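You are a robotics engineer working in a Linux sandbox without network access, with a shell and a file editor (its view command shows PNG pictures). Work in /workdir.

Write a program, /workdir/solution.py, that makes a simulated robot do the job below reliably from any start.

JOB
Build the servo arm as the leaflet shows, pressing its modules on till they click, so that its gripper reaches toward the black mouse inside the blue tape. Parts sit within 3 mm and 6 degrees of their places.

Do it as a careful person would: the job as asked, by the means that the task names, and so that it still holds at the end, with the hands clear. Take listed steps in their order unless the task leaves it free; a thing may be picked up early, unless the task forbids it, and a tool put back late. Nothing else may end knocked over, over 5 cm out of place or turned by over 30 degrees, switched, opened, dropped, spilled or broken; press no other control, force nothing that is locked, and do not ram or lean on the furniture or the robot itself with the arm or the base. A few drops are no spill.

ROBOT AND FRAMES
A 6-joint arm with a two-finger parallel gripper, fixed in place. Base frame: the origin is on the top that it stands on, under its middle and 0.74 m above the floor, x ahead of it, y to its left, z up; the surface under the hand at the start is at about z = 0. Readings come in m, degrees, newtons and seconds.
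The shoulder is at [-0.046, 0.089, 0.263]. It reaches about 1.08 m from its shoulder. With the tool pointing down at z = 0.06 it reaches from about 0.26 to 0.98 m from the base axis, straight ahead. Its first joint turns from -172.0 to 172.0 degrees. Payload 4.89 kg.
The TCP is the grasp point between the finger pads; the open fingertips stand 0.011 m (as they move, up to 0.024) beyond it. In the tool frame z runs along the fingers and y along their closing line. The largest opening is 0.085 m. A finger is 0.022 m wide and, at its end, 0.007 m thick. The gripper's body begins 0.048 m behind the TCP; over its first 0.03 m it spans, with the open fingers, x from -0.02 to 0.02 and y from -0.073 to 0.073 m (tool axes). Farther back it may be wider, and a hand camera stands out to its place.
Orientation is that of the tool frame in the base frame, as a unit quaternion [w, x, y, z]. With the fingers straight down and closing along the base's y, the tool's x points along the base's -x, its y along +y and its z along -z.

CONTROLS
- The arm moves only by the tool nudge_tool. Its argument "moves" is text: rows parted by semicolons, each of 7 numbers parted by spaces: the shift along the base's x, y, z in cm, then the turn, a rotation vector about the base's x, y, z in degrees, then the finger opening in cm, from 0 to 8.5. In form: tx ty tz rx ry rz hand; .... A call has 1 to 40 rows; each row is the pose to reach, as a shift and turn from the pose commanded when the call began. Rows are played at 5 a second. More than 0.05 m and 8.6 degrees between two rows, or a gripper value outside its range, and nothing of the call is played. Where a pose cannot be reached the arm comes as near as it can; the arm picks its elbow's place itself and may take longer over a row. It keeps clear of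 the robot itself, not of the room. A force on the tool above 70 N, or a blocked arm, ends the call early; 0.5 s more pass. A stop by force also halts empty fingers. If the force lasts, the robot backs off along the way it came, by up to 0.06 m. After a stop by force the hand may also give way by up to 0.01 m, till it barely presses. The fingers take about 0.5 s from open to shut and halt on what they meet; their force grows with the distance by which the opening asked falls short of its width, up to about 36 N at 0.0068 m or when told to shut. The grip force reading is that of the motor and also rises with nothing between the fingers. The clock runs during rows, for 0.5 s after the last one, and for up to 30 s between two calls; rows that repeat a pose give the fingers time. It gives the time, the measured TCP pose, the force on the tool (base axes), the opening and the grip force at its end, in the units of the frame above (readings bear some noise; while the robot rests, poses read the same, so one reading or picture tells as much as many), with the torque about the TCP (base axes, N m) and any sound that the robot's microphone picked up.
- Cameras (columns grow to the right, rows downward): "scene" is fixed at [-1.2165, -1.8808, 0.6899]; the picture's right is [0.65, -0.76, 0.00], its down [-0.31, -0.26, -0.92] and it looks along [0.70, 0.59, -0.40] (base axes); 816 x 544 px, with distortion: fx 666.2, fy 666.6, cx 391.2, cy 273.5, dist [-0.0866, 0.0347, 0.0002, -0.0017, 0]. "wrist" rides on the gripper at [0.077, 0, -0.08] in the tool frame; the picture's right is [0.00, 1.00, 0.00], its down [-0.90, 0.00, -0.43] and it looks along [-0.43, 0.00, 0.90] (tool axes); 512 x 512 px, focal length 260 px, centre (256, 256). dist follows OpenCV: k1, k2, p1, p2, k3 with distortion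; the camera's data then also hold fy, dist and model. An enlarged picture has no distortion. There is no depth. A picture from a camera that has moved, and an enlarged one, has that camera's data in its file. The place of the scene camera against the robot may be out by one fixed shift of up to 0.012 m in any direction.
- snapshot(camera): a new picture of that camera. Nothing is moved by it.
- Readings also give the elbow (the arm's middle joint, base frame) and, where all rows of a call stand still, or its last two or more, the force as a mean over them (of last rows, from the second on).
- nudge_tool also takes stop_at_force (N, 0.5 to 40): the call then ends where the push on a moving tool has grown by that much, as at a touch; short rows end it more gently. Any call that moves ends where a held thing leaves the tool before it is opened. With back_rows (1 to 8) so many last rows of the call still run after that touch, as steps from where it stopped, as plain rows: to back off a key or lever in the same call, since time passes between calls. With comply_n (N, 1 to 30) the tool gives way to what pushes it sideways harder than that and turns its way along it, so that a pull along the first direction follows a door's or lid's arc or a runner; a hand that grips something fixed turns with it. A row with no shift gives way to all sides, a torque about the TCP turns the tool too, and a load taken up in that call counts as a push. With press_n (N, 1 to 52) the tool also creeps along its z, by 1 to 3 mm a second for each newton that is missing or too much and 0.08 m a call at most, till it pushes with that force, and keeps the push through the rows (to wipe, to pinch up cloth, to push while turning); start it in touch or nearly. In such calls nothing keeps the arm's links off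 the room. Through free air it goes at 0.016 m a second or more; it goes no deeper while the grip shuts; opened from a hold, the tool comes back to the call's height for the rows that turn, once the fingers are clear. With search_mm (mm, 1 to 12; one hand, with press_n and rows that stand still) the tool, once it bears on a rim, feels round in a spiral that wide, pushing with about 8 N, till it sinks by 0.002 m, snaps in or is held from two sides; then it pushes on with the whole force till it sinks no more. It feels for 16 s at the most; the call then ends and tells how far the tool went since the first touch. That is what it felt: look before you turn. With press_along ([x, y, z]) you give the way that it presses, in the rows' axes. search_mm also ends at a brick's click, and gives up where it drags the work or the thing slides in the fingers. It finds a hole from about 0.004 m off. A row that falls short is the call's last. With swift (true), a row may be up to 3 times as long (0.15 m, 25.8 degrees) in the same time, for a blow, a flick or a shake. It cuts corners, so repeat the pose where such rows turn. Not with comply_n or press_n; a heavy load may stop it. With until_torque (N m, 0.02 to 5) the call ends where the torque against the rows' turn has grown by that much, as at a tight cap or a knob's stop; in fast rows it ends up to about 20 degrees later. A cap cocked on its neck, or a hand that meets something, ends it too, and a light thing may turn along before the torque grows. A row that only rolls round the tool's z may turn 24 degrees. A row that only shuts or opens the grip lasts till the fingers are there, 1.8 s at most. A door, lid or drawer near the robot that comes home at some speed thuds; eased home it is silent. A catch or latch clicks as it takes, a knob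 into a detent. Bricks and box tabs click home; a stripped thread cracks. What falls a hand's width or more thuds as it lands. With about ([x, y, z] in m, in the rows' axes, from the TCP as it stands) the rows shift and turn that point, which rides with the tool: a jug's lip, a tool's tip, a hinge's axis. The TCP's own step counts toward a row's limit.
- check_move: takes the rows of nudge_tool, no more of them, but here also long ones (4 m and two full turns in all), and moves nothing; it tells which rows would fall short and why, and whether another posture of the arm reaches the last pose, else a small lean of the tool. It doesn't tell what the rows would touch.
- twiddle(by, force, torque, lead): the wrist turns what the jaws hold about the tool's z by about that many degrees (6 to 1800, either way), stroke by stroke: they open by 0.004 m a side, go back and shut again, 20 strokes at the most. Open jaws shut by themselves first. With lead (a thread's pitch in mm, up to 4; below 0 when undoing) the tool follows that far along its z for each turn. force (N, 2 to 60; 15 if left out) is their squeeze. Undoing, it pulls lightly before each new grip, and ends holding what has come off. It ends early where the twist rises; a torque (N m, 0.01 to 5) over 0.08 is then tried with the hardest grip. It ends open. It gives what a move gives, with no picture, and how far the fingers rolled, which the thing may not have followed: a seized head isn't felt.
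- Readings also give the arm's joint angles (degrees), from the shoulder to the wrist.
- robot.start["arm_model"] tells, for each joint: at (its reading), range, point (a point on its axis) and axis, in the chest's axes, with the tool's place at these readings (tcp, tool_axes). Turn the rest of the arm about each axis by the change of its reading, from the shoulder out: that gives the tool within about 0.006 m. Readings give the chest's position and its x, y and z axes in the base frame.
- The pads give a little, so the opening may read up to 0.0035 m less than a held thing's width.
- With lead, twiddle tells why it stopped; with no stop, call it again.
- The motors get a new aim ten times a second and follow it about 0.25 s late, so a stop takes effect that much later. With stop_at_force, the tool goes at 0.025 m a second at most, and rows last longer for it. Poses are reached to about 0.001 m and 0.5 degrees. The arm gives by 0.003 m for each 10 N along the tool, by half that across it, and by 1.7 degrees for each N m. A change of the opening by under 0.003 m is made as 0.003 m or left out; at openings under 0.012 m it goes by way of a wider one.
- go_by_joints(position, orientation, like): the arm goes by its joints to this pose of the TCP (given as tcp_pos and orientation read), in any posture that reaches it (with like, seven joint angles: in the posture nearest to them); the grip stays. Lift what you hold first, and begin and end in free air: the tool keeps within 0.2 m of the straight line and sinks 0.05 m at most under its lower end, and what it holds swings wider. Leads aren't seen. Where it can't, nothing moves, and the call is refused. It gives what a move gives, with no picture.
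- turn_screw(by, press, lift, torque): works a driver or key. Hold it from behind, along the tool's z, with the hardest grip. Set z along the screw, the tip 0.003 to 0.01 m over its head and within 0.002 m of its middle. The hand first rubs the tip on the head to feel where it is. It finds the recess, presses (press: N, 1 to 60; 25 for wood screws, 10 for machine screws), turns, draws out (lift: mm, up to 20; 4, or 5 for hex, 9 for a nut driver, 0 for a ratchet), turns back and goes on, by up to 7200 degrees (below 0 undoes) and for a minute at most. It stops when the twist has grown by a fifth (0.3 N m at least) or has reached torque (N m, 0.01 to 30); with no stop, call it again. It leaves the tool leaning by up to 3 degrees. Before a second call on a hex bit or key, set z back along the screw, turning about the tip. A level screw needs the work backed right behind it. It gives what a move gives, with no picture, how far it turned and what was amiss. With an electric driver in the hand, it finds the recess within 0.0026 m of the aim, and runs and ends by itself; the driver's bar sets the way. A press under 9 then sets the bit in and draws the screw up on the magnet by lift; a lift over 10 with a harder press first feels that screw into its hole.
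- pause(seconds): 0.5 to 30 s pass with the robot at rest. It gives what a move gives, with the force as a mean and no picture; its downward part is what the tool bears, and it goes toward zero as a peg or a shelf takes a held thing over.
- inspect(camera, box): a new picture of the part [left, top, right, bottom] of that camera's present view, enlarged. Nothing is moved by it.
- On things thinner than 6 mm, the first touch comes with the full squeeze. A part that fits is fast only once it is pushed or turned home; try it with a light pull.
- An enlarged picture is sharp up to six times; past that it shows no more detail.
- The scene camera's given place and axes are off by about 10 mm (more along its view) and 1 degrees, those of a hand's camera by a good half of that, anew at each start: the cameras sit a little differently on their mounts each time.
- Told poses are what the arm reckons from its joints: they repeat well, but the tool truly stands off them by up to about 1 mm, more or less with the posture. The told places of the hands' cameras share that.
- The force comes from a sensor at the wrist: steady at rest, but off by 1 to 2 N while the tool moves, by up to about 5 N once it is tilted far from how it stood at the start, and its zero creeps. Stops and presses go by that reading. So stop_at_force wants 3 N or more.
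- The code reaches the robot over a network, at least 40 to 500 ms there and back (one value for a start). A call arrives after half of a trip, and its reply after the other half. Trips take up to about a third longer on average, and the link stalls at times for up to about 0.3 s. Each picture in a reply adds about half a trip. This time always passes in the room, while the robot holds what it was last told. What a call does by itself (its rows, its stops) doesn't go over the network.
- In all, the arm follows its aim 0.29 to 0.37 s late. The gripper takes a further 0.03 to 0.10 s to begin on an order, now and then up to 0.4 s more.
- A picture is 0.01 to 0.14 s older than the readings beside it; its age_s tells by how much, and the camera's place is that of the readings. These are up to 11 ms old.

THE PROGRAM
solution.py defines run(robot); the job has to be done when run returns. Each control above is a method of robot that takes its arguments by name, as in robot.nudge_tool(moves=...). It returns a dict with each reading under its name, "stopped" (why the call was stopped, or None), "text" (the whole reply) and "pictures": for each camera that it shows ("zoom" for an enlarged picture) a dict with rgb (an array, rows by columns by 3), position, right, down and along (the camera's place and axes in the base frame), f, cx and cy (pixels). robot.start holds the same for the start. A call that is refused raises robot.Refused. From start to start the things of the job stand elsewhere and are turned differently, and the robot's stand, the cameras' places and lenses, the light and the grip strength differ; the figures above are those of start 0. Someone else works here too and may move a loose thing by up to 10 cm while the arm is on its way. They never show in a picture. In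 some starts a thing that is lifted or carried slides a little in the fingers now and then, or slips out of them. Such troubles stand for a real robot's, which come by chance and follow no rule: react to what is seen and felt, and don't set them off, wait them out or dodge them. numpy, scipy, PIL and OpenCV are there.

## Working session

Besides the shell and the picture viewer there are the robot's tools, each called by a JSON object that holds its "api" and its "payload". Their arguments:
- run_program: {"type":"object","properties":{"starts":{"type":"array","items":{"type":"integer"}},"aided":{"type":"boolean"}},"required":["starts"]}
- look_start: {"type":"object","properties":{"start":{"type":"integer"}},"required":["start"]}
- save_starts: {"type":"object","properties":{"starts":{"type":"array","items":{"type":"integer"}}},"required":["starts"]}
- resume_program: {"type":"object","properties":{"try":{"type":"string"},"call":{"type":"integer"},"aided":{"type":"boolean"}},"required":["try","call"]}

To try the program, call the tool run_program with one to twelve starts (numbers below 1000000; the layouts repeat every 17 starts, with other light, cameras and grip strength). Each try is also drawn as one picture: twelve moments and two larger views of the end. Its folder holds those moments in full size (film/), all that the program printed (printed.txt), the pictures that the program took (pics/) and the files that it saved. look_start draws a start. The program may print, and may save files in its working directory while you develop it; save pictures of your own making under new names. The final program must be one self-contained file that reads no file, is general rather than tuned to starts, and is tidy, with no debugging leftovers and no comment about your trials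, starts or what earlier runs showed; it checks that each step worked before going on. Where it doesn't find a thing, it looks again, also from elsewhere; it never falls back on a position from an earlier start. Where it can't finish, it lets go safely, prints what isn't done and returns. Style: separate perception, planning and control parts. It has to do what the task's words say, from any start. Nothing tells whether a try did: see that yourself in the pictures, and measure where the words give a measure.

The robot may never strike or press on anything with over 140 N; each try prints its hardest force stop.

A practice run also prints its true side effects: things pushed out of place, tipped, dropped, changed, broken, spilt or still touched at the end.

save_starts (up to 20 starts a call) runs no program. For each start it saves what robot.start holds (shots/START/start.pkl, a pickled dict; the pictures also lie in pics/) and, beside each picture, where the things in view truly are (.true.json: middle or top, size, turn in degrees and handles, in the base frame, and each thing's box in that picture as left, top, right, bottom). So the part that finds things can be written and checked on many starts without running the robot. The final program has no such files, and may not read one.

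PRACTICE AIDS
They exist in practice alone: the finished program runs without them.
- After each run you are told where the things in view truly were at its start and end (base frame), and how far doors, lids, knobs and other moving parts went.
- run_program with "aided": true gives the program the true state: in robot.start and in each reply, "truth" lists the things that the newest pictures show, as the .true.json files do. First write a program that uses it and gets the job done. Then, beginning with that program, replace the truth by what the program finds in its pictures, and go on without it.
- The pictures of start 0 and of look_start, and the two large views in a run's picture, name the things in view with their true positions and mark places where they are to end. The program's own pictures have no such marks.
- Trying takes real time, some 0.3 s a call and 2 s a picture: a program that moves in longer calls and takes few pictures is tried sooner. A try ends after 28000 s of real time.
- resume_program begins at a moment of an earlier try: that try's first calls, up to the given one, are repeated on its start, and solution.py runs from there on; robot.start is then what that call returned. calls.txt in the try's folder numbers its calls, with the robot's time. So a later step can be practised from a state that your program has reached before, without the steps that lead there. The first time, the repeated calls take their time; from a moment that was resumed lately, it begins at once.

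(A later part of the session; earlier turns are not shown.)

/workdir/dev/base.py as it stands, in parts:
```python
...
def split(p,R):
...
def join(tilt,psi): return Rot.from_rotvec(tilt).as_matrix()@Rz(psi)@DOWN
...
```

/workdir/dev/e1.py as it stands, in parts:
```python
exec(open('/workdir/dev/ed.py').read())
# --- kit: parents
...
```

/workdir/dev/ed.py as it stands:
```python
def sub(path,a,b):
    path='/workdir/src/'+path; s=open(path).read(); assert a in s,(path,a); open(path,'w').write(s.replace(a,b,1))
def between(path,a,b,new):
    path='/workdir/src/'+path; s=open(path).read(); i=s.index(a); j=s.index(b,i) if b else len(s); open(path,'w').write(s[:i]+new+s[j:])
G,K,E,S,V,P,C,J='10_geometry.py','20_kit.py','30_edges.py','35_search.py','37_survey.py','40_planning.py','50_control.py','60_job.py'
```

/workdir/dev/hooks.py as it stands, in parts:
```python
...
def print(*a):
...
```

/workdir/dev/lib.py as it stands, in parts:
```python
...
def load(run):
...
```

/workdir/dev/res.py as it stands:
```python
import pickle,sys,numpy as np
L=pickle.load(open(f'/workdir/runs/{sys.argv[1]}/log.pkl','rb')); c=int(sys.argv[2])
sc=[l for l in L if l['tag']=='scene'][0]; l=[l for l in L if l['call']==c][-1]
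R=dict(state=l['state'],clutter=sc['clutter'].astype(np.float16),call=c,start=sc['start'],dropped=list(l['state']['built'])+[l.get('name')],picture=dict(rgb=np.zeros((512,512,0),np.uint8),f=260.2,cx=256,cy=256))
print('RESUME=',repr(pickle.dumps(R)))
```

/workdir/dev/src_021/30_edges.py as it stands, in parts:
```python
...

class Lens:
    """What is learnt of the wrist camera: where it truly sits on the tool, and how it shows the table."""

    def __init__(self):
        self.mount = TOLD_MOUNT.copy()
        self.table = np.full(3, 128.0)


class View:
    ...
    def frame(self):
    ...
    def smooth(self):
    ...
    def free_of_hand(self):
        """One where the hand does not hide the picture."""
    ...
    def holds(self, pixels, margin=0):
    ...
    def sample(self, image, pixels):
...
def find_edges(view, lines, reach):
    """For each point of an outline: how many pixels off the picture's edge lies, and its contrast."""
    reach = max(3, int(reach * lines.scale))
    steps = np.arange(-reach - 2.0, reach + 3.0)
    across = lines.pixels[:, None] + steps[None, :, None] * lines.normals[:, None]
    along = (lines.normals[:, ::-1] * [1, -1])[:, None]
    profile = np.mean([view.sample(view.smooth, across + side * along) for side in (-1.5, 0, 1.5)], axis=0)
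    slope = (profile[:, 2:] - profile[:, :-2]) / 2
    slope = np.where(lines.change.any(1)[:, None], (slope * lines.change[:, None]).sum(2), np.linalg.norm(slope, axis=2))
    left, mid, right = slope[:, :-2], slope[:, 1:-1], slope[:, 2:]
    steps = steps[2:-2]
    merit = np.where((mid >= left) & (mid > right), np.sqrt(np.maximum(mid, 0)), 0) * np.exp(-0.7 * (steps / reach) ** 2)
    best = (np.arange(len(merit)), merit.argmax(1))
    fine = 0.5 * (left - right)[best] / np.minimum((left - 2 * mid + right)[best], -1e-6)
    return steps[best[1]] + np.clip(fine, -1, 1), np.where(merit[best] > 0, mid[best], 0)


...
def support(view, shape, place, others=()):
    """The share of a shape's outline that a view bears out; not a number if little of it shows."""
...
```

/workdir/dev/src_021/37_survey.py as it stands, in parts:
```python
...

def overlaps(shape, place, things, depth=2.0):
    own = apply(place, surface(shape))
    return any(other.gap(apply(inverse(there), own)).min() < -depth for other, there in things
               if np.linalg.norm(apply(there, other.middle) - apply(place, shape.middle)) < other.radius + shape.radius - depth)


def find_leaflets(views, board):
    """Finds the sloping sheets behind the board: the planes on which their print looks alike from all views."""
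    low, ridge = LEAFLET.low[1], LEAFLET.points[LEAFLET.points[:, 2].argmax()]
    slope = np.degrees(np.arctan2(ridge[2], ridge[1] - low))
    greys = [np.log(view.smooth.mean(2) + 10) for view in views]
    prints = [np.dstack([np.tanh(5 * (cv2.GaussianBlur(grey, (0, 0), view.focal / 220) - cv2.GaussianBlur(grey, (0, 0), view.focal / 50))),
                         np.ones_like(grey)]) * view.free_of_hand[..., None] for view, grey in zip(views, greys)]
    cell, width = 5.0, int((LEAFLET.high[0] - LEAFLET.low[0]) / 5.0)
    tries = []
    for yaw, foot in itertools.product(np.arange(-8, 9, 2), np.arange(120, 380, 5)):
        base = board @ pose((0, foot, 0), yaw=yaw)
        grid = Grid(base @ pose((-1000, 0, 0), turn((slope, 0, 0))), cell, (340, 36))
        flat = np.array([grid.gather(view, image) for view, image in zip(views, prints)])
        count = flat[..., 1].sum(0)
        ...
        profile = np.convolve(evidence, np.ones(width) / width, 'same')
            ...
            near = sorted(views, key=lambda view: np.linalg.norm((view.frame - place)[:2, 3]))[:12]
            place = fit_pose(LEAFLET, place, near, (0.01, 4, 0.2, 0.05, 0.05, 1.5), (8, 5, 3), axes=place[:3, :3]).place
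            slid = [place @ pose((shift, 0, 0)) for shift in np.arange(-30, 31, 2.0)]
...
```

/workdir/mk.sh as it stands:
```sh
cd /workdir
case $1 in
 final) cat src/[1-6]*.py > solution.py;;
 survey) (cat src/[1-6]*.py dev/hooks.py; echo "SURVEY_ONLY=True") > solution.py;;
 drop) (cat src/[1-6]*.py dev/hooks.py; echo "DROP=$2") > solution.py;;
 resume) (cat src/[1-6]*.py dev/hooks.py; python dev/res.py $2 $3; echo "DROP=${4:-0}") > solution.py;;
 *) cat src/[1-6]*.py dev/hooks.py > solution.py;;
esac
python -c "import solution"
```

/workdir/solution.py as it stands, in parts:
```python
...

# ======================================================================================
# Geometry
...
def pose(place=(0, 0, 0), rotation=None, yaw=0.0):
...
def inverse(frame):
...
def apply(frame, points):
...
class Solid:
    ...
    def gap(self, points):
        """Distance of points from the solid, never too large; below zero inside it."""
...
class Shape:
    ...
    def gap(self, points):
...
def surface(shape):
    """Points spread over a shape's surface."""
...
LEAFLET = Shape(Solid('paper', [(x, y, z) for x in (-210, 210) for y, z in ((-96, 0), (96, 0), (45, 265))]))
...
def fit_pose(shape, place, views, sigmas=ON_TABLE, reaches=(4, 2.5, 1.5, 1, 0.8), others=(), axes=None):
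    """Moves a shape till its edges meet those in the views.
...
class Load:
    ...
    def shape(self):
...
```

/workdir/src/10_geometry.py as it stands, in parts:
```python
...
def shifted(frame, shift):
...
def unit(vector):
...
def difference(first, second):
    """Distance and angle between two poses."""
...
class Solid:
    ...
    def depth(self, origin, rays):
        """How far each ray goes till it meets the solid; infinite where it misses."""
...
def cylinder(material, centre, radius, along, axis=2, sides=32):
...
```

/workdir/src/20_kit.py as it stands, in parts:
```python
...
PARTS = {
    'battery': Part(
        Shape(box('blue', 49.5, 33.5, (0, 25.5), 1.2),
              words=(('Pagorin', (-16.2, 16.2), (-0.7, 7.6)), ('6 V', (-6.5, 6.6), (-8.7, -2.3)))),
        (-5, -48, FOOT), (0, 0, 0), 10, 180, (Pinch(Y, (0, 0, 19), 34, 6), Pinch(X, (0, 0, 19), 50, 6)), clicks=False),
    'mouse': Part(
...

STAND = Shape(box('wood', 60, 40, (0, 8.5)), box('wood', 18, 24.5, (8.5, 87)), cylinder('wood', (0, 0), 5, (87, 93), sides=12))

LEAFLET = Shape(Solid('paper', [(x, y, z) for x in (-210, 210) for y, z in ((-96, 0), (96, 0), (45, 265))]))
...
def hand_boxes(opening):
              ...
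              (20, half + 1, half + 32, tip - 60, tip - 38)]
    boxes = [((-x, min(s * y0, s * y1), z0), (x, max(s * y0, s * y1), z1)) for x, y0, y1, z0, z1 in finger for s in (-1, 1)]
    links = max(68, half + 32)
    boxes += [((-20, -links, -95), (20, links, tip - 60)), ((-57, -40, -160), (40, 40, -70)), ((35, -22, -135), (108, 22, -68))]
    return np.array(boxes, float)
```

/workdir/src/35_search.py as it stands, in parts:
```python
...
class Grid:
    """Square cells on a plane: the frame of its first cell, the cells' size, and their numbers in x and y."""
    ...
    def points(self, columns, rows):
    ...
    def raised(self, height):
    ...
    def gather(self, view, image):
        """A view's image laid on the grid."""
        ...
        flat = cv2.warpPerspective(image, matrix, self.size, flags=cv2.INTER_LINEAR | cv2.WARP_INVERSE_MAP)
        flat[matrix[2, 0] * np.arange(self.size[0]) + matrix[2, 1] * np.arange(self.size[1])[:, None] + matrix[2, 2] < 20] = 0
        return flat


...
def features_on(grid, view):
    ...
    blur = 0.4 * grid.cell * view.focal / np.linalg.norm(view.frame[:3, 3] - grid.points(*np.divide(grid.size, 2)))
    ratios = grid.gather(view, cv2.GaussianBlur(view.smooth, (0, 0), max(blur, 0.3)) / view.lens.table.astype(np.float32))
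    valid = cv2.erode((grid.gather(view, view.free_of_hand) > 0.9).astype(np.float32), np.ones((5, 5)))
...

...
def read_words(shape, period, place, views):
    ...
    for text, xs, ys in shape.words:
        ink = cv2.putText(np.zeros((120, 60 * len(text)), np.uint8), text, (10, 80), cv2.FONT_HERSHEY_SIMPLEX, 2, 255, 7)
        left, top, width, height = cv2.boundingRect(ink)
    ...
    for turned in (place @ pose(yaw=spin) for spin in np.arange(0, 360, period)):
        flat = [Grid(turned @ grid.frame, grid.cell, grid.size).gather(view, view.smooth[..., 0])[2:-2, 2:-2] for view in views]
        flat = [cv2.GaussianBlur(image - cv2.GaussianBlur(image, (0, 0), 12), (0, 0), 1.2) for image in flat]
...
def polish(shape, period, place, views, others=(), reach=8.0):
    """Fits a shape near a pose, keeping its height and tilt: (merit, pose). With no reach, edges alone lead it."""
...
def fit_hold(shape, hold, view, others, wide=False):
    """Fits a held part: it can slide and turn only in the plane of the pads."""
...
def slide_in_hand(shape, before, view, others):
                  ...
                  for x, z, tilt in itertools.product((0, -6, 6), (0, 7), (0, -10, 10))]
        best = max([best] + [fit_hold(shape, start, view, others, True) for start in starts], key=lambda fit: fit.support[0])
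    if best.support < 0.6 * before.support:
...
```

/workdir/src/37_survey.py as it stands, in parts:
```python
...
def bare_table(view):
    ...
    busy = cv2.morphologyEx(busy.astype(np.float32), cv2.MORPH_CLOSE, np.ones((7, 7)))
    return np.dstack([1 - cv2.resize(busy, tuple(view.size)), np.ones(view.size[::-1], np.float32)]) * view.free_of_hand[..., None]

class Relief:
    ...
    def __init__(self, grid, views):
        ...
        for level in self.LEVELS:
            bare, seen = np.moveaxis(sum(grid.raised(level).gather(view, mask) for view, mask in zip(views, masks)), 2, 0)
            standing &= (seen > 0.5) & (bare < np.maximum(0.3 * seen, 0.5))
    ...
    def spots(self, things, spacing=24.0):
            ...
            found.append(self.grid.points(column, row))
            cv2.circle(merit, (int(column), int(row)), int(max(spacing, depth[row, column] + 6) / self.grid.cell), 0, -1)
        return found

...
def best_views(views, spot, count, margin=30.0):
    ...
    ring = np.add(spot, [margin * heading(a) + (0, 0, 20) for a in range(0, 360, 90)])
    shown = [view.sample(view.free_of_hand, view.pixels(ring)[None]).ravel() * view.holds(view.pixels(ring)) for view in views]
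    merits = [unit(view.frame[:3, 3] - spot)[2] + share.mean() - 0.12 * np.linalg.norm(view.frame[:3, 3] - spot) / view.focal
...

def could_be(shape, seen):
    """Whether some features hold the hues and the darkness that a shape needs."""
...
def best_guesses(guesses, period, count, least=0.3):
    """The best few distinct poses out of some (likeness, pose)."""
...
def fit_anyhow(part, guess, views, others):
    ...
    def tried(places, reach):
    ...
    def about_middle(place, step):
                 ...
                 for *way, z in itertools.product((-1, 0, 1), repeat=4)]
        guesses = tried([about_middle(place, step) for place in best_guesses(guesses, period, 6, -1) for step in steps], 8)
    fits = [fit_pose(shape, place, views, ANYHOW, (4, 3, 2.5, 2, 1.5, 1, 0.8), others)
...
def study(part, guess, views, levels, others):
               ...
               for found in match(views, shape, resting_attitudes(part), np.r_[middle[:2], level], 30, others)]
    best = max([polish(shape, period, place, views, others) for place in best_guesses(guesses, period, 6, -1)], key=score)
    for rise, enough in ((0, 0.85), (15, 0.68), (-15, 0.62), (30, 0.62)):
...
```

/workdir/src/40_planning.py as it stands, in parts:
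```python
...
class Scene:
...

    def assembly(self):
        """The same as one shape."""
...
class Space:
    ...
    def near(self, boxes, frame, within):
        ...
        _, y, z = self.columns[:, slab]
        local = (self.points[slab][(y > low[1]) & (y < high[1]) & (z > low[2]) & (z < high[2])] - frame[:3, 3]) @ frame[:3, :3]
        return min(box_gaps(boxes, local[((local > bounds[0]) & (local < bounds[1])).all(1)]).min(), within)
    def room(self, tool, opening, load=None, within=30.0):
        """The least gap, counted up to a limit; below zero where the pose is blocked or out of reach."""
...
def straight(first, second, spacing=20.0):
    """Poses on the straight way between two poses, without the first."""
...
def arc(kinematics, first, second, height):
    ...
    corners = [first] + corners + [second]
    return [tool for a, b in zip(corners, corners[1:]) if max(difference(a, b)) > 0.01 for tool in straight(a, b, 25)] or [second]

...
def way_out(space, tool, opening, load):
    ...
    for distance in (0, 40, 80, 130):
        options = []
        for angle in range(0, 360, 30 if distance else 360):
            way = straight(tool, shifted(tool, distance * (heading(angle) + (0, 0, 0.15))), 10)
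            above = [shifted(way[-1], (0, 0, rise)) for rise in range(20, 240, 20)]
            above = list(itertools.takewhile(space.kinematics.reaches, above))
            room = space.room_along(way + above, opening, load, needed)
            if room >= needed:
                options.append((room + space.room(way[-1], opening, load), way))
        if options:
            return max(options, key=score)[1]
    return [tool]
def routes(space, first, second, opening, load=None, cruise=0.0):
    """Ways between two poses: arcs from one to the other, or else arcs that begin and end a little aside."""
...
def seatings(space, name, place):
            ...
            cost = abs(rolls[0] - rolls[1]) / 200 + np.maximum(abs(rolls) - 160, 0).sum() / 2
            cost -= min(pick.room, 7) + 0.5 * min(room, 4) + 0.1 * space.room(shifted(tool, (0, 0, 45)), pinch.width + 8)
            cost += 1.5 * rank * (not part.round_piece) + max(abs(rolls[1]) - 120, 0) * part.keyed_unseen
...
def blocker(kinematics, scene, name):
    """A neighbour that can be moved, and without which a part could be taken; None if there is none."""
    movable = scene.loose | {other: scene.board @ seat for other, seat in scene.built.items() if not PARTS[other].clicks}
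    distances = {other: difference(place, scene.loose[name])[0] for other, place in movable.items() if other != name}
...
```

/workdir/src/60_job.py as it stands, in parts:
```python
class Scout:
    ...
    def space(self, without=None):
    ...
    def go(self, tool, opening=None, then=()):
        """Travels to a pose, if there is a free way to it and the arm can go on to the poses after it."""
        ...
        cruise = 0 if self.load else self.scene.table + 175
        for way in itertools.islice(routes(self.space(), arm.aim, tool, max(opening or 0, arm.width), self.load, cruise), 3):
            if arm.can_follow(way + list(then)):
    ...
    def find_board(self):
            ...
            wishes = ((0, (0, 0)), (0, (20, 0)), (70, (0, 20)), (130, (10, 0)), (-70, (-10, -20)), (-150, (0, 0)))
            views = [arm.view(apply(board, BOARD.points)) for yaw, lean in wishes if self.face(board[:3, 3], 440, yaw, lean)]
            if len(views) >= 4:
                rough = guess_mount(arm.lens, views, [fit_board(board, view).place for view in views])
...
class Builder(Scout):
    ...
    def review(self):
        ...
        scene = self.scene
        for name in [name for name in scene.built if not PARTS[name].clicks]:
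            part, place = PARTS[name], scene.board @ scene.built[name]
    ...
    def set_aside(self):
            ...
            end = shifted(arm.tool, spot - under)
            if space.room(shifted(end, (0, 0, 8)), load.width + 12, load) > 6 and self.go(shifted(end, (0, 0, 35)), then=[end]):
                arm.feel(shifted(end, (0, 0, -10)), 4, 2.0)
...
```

```bash
cd /workdir && sed -n 280,310p src/40_planning.py && python - <<'EOF'
exec(open('dev/ed.py').read())
sub(K,"(8.5, 87)), cylinder('wood'","(8.5, 87)),\n              cylinder('wood'")
sub(K,"max(s * y0, s * y1), z1)) for x,","max(s * y0, s * y1), z1))\n             for x,")
sub(K,"    boxes += [((-20, -links, -95), (20, links, tip - 60)), ((-57, -40, -160), (40, 40, -70)), ((35, -22, -135), (108, 22, -68))]\n    return np.array(boxes, float)",
"    body, camera = ((-57, -40, -160), (40, 40, -70)), ((35, -22, -135), (108, 22, -68))\n    return np.array(boxes + [((-20, -links, -95), (20, links, tip - 60)), body, camera], float)")
sub(E,"    slope = np.where(lines.change.any(1)[:, None], (slope * lines.change[:, None]).sum(2), np.linalg.norm(slope, axis=2))",
"    as_expected = (slope * lines.change[:, None]).sum(2)\n    slope = np.where(lines.change.any(1)[:, None], as_expected, np.linalg.norm(slope, axis=2))")
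sub(E,"    merit = np.where((mid >= left) & (mid > right), np.sqrt(np.maximum(mid, 0)), 0) * np.exp(-0.7 * (steps / reach) ** 2)",
"    peaks = (mid >= left) & (mid > right)\n    merit = peaks * np.sqrt(np.maximum(mid, 0)) * np.exp(-0.7 * (steps / reach) ** 2)")
sub(S,"        flat[matrix[2, 0] * np.arange(self.size[0]) + matrix[2, 1] * np.arange(self.size[1])[:, None] + matrix[2, 2] < 20] = 0",
"        depth = matrix[2, 0] * np.arange(self.size[0]) + matrix[2, 1] * np.arange(self.size[1])[:, None] + matrix[2, 2]\n        flat[depth < 20] = 0")
sub(S,"    ratios = grid.gather(view, cv2.GaussianBlur(view.smooth, (0, 0), max(blur, 0.3)) / view.lens.table.astype(np.float32))",
"    ratios = grid.gather(view, blurred(view.smooth, max(blur, 0.3)) / view.lens.table.astype(np.float32))")
sub(S,"        ink = cv2.putText(np.zeros((120, 60 * len(text)), np.uint8), text, (10, 80), cv2.FONT_HERSHEY_SIMPLEX, 2, 255, 7)",
"        ink = np.zeros((120, 60 * len(text)), np.uint8)\n        cv2.putText(ink, text, (10, 80), cv2.FONT_HERSHEY_SIMPLEX, 2, 255, 7)")
between(S,"        flat = [Grid(turned @ grid.frame","    return max(options, key=score)",
"""        top = replace(grid, frame=turned @ grid.frame)
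        flat = [top.gather(view, view.smooth[..., 0])[2:-2, 2:-2] for view in views]
        fits = [cv2.matchTemplate(blurred(image - blurred(image, 12), 1.2), sheet, cv2.TM_CCOEFF_NORMED)
                for image in flat]
        options.append((np.abs(fits).max((1, 2)).mean(), turned))
""")
sub(S,"        best = max([best] + [fit_hold(shape, start, view, others, True) for start in starts], key=lambda fit: fit.support[0])",
"        fits = [fit_hold(shape, start, view, others, wide=True) for start in starts]\n        best = max([best] + fits, key=lambda fit: fit.support[0])")
sub(V,"    return np.dstack([1 - cv2.resize(busy, tuple(view.size)), np.ones(view.size[::-1], np.float32)]) * view.free_of_hand[..., None]",
"    return np.dstack([(1 - cv2.resize(busy, tuple(view.size))) * view.free_of_hand, view.free_of_hand])")
sub(V,"            bare, seen = np.moveaxis(sum(grid.raised(level).gather(view, mask) for view, mask in zip(views, masks)), 2, 0)",
"            bare, seen = cv2.split(sum(grid.raised(level).gather(view, mask) for view, mask in zip(views, masks)))")
sub(V,"            cv2.circle(merit, (int(column), int(row)), int(max(spacing, depth[row, column] + 6) / self.grid.cell), 0, -1)",
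"            covered = max(spacing, depth[row, column] + 6) / self.grid.cell\n            cv2.circle(merit, (int(column), int(row)), int(covered), 0, -1)")
between(V,"    shown = [view.sample(","def could_be",
"""    options = []
    for view in views:
        pixels, sight = view.pixels(ring), view.frame[:3, 3] - spot
        shown = np.mean(view.sample(view.free_of_hand, pixels[None]).ravel() * view.holds(pixels))
        options.append((unit(sight)[2] + shown - 0.12 * np.linalg.norm(sight) / view.focal, shown, view))
    return [view for _, shown, view in sorted(options, key=score, reverse=True)[:count] if shown > 0.7]


""")
sub(V,"        guesses = tried([about_middle(place, step) for place in best_guesses(guesses, period, 6, -1) for step in steps], 8)",
"        leading = best_guesses(guesses, period, 6, -1)\n        guesses = tried([about_middle(place, step) for place in leading for step in steps], 8)")
sub(V,"    best = max([polish(shape, period, place, views, others) for place in best_guesses(guesses, period, 6, -1)], key=score)",
"    leading = best_guesses(guesses, period, 6, -1)\n    best = max((polish(shape, period, place, views, others) for place in leading), key=score)")
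sub(P,"        local = (self.points[slab][(y > low[1]) & (y < high[1]) & (z > low[2]) & (z < high[2])] - frame[:3, 3]) @ frame[:3, :3]",
"        close = self.points[slab][(y > low[1]) & (y < high[1]) & (z > low[2]) & (z < high[2])]\n        local = (close - frame[:3, 3]) @ frame[:3, :3]")
sub(P,"    return [tool for a, b in zip(corners, corners[1:]) if max(difference(a, b)) > 0.01 for tool in straight(a, b, 25)] or [second]",
"    legs = [(a, b) for a, b in zip(corners, corners[1:]) if max(difference(a, b)) > 0.01]\n    return [tool for a, b in legs for tool in straight(a, b, 25)] or [second]")
sub(P,"            cost -= min(pick.room, 7) + 0.5 * min(room, 4) + 0.1 * space.room(shifted(tool, (0, 0, 45)), pinch.width + 8)",
"            room_above = space.room(shifted(tool, (0, 0, 45)), pinch.width + 8)\n            cost -= min(pick.room, 7) + 0.5 * min(room, 4) + 0.1 * room_above")
sub(P,"    movable = scene.loose | {other: scene.board @ seat for other, seat in scene.built.items() if not PARTS[other].clicks}",
"    movable = scene.loose | {other: scene.board @ scene.built[other] for other in scene.lying_free()}")
sub(P,"    def assembly(self):",'''    def lying_free(self):
        """The parts on the board that no click holds."""
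        return [name for name in self.built if not PARTS[name].clicks]

    def assembly(self):''')
sub(J,"for name in [name for name in scene.built if not PARTS[name].clicks]:","for name in scene.lying_free():")
sub(J,"        for way in itertools.islice(routes(self.space(), arm.aim, tool, max(opening or 0, arm.width), self.load, cruise), 3):",
"        ways = routes(self.space(), arm.aim, tool, max(opening or 0, arm.width), self.load, cruise)\n        for way in itertools.islice(ways, 3):")
sub(J,"BOARD.points)) for yaw, lean in wishes if","BOARD.points))\n                     for yaw, lean in wishes if")
sub(J,"            if space.room(shifted(end, (0, 0, 8)), load.width + 12, load) > 6 and self.go(",
"            roomy = space.room(shifted(end, (0, 0, 8)), load.width + 12, load) > 6\n            if roomy and self.go(")
sub(E,"class Lens:",'''def blurred(image, sigma):
    return cv2.GaussianBlur(image, (0, 0), sigma)


class Lens:''')
import re
for f in (E,S,V):
    p='/workdir/src/'+f; s=open(p).read()
    s=re.sub(r"cv2\.GaussianBlur\(((?!image, \(0, 0\), sigma)[^()]*(?:\([^()]*\))?[^()]*?), \(0, 0\), ",r"blurred(\1, ",s); open(p,'w').write(s)
EOF
grep -n "GaussianBlur\|blurred" src/*.py | cut -c1-170; sh mk.sh final;  awk 'length>120{print FILENAME":"FNR": "$0}' src/*.py | cut -c5-
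```

```text
            if least < needed:
                break
        return least


def straight(first, second, spacing=20.0):
    """Poses on the straight way between two poses, without the first."""
    shift, spin = second[:3, 3] - first[:3, 3], turn_of(second[:3, :3] @ first[:3, :3].T)
    count = int(max(np.linalg.norm(shift) / spacing, np.linalg.norm(spin) / 6)) + 1
    return [pose(first[:3, 3] + shift * k / count, turn(spin * k / count) @ first[:3, :3]) for k in range(1, count + 1)]


def arc(kinematics, first, second, height):
    """Poses that rise to a height, swing over and sink again; lower where the reach demands it."""
    start, goal = kinematics.coordinates(first), kinematics.coordinates(second)
    change = goal - start
    length = np.hypot(np.radians(change[0]) * max(start[1], goal[1]), change[1])
    count = int(max(length / 22, (abs(change[5]) + np.hypot(*change[3:5])) / 6)) + 1
    corners = []
    for share in np.linspace(0, 1, count + 1):
        values = start + share * change
        for level in np.r_[np.arange(height, min(start[2], goal[2]), -12.0), values[2]]:
            tool = kinematics.tool_at(np.r_[values[:2], level, values[3:]])
            if kinematics.reaches(tool):
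                corners.append(tool)
                break
        else:
            return None
    corners = [first] + corners + [second]
    return [tool for a, b in zip(corners, corners[1:]) if max(difference(a, b)) > 0.01 for tool in straight(a, b, 25)] or [second]

src/30_edges.py:18:def blurred(image, sigma):
src/30_edges.py:19:    return cv2.GaussianBlur(image, (0, 0), sigma)
src/30_edges.py:46:        return blurred(self.rgb.astype(np.float32), 0.8)
src/35_search.py:74:    return [blurred(channel * gain, 0.9) for channel in (xx - yy, 2 * xy)]
src/35_search.py:84:    ratios = grid.gather(view, blurred(view.smooth, max(blur, 0.3)) / view.lens.table.astype(np.float32))
src/35_search.py:104:    return blurred(strip[..., :3], 0.5), strip[..., 3]
src/35_search.py:177:    sheet = blurred(sheet, 2.0)[8:-8, 8:-8]
src/35_search.py:182:        fits = [cv2.matchTemplate(blurred(image - blurred(image, 12), 1.2), sheet, cv2.TM_CCOEFF_NORMED)
src/37_survey.py:57:        merit = np.where(near_bare & (depth > 5), blurred(depth, 1.5), 0)
```

```bash
cd /workdir && python - <<'EOF'
exec(open('dev/ed.py').read())
s=open('runs/025_start23/solution.py').read()
i=s.index('def overlaps('); j=s.index('# ======',i)
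open('src/'+V,'a').write('\n\n'+s[i:j].rstrip()+'\n')
between(V,"def overlaps(","def find_leaflets",'''def overlaps(shape, place, things, depth=2.0):
    """Whether a shape reaches into one of some things by more than a depth."""
    own, middle = apply(place, surface(shape)), apply(place, shape.middle)
    return any(other.gap(apply(inverse(there), own)).min() < -depth for other, there in things
               if np.linalg.norm(apply(there, other.middle) - middle) < other.radius + shape.radius - depth)


def print_pattern(view):
    """For each pixel: how much lighter or darker it is than those round it, and whether it is free of the hand."""
    grey = np.log(view.smooth.mean(2) + 10)
    pattern = np.tanh(5 * (blurred(grey, view.focal / 220) - blurred(grey, view.focal / 50)))
    return np.dstack([pattern * view.free_of_hand, view.free_of_hand])


''')
between(V,"    greys = [np.log","    cell, width","    prints = [print_pattern(view) for view in views]\n")
between(V,"            place = fit_pose(LEAFLET","    return found","""            sigmas = (0.01, 4, 0.2, 0.05, 0.05, 1.5)
            place = fit_pose(LEAFLET, place, near, sigmas, (8, 5, 3), axes=place[:3, :3]).place
            slid = [place @ pose((shift, 0, 0)) for shift in np.arange(-30, 31, 2.0)]
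            merits = [np.nanmean([support(view, LEAFLET, there) for view in near] + [0]) for there in slid]
            found.append(slid[np.argmax(merits)])
""")
EOF
cat > dev/lint.py <<'EOF'
import ast,builtins,glob,re,symtable
s=''.join(open(f).read() for f in sorted(glob.glob('/workdir/src/[1-6]*.py')))
top=symtable.symtable(s,'x','exec'); defined={x.get_name() for x in top.get_symbols() if x.is_assigned() or x.is_imported() or x.is_namespace()}
def walk(t):
    for x in t.get_symbols():
        if x.is_global() and x.is_referenced() and x.get_name() not in defined and not hasattr(builtins,x.get_name()): print('UNDEFINED',x.get_name(),'in',t.get_name())
        if t.get_type()=='function' and x.is_local() and not x.is_referenced() and x.get_name()[0] not in '_.' and x.get_name()!='self' and not any(x.get_name() in [y.get_name() for y in c.get_symbols()] for c in t.get_children()): print('unused local',x.get_name(),'in',t.get_name())
    for c in t.get_children(): walk(c)
walk(top)
names=set(defined)|{n.name for n in ast.walk(ast.parse(s)) if isinstance(n,ast.FunctionDef)}|set(re.findall(r'self\.(\w+)',s))
for n in sorted(names):
    if len(re.findall(r'\b'+n+r'\b',s))<2 and n[0]!='_': print('unused',n)
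for i,l in enumerate(s.split('\n')):
    if len(l)>120: print('long',i,l[:60])
print(len(s.split('\n')),'lines')
EOF
python dev/lint.py; tail -32 src/37_survey.py; mkdir -p dev/src_026 && cp src/*.py dev/src_026/
```

```text
unused local x in peg
unused local y in peg
unused local wide in peg
unused local long in peg
unused local centre in round_solid
unused local angles in round_solid
unused local radius in cylinder
unused local origin in cast
unused local rays in cast
unused local points in gap
unused local angles in mouse_shape
unused local x in mouse_shape
unused local half in mouse_shape
unused local high in mouse_shape
unused local view in find_edges
unused local across in find_edges
unused local along in find_edges
unused local gain in edge_channels
unused local shape in templates
unused local rest in all_yaws
unused local point in fit_mate
unused local centre in slide_in_hand
unused local margin in best_views
unused local step in resting_attitudes
unused local about_middle in fit_anyhow
unused local angle in fit_anyhow
unused local rise in fit_anyhow
unused local steps in fit_anyhow
unused local middle in study
unused local grid in find_leaflets
unused local there in find_leaflets
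unused local without in things
unused local point in around
unused local distance in around
unused local seated in in_the_way
unused local face in pad_places
unused local up in closing_lines
unused local axis in closing_lines
unused local diameter in closing_lines
unused local cost in grips
unused local tool in grips
unused local floor in best_release
unused local speed in pace
unused local distance in look_round
unused local radius in look_round
unused local unhidden in look_round
unused local ring in look_round
unused local yaw in look_round
unused local angle in spin
unused local slack in spin
unused run
2579 lines
    grey = np.log(view.smooth.mean(2) + 10)
    pattern = np.tanh(5 * (blurred(grey, view.focal / 220) - blurred(grey, view.focal / 50)))
    return np.dstack([pattern * view.free_of_hand, view.free_of_hand])


def find_leaflets(views, board):
    """Finds the sloping sheets behind the board: the planes on which their print looks alike from all views."""
    low, ridge = LEAFLET.low[1], LEAFLET.points[LEAFLET.points[:, 2].argmax()]
    slope = np.degrees(np.arctan2(ridge[2], ridge[1] - low))
    prints = [print_pattern(view) for view in views]
    cell, width = 5.0, int((LEAFLET.high[0] - LEAFLET.low[0]) / 5.0)
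    tries = []
    for yaw, foot in itertools.product(np.arange(-8, 9, 2), np.arange(120, 380, 5)):
        base = board @ pose((0, foot, 0), yaw=yaw)
        grid = Grid(base @ pose((-1000, 0, 0), turn((slope, 0, 0))), cell, (340, 36))
        flat = np.array([grid.gather(view, image) for view, image in zip(views, prints)])
        count = flat[..., 1].sum(0)
        agreed = (flat[..., 0].sum(0) ** 2 - (flat[..., 0] ** 2).sum(0)) / (count * (count - 1) + 4)
        evidence = (np.sqrt(np.maximum(agreed.mean(0), 0)) - 0.19) * ramp(count.mean(0), 1, 6)
        profile = np.convolve(evidence, np.ones(width) / width, 'same')
        for column in np.flatnonzero(profile == ndimage.maximum_filter(profile, width)):
            tries.append((profile[column], base @ pose((column * cell - 1000, -low, 0))))
    found = []
    for merit, place in sorted(tries, key=score, reverse=True):
        if merit > 0.025 and all(abs((inverse(other) @ place)[0, 3]) > 0.9 * width * cell for other in found):
            near = sorted(views, key=lambda view: np.linalg.norm((view.frame - place)[:2, 3]))[:12]
            sigmas = (0.01, 4, 0.2, 0.05, 0.05, 1.5)
            place = fit_pose(LEAFLET, place, near, sigmas, (8, 5, 3), axes=place[:3, :3]).place
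            slid = [place @ pose((shift, 0, 0)) for shift in np.arange(-30, 31, 2.0)]
            merits = [np.nanmean([support(view, LEAFLET, there) for view in near] + [0]) for there in slid]
            found.append(slid[np.argmax(merits)])
    return found
```

```bash
cd /workdir && cat mk.sh && cat sm.sh && wc -l src/*.py && ls dev && ls runs | tail -20
```

```text
cd /workdir
case $1 in
 final) cat src/[1-6]*.py > solution.py;;
 survey) (cat src/[1-6]*.py dev/hooks.py; echo "SURVEY_ONLY=True") > solution.py;;
 drop) (cat src/[1-6]*.py dev/hooks.py; echo "DROP=$2") > solution.py;;
 resume) (cat src/[1-6]*.py dev/hooks.py; python dev/res.py $2 $3; echo "DROP=${4:-0}") > solution.py;;
 *) cat src/[1-6]*.py dev/hooks.py > solution.py;;
esac
python -c "import solution"
# summary of a run's logs
for d in /workdir/runs/$1_start*; do echo "== $d"; grep -E "PRINT|plan_remedy|blocker|SLIP|DROP|seek|study|push_home|search_mm|Trace|missing \['|set_aside" $d/log.txt | grep -v -E "plan_remedy.* tip 0 .*tilt 0 up.*tilt 0 up" | cut -c1-${2:-200} | head -${3:-30}; done
   289 src/10_geometry.py
   165 src/20_kit.py
   260 src/30_edges.py
   276 src/35_search.py
   231 src/37_survey.py
   711 src/40_planning.py
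   145 src/50_control.py
   501 src/60_job.py
  2578 total
aided.py
base.py
collect.py
colours.py
dry.py
e0.txt
e1.py
e1.txt
ed.py
evalstudy.py
fit0.py
hooks.py
lib.py
lint.py
mkset.py
models0.py
mont.py
mouse.py
o.png
res.py
scenes.pkl
src_018
src_021
src_026
stress.py
stress2.py
stress_a.txt
stress_b.txt
studies.pkl
t1.py
t10.py
t11.py
t12.py
t13.py
t14.py
t15.py
t16.py
t17.py
t18.py
t19.py
t2.py
t20.py
t21.py
t22.py
t23.py
t24.py
t25.py
t26.py
t27.py
t28.py
t29.py
t2b.py
t3.py
t4.py
t5.py
t6.py
t7.py
t8.py
t9.py
022_start3
022_start4
022_start6
022_start7
022_start8
023_start11
023_start12
023_start13
023_start14
023_start15
023_start16
023_start9
024_start10
024_start11
024_start12
024_start5
025_start17
025_start19
025_start21
025_start23
```

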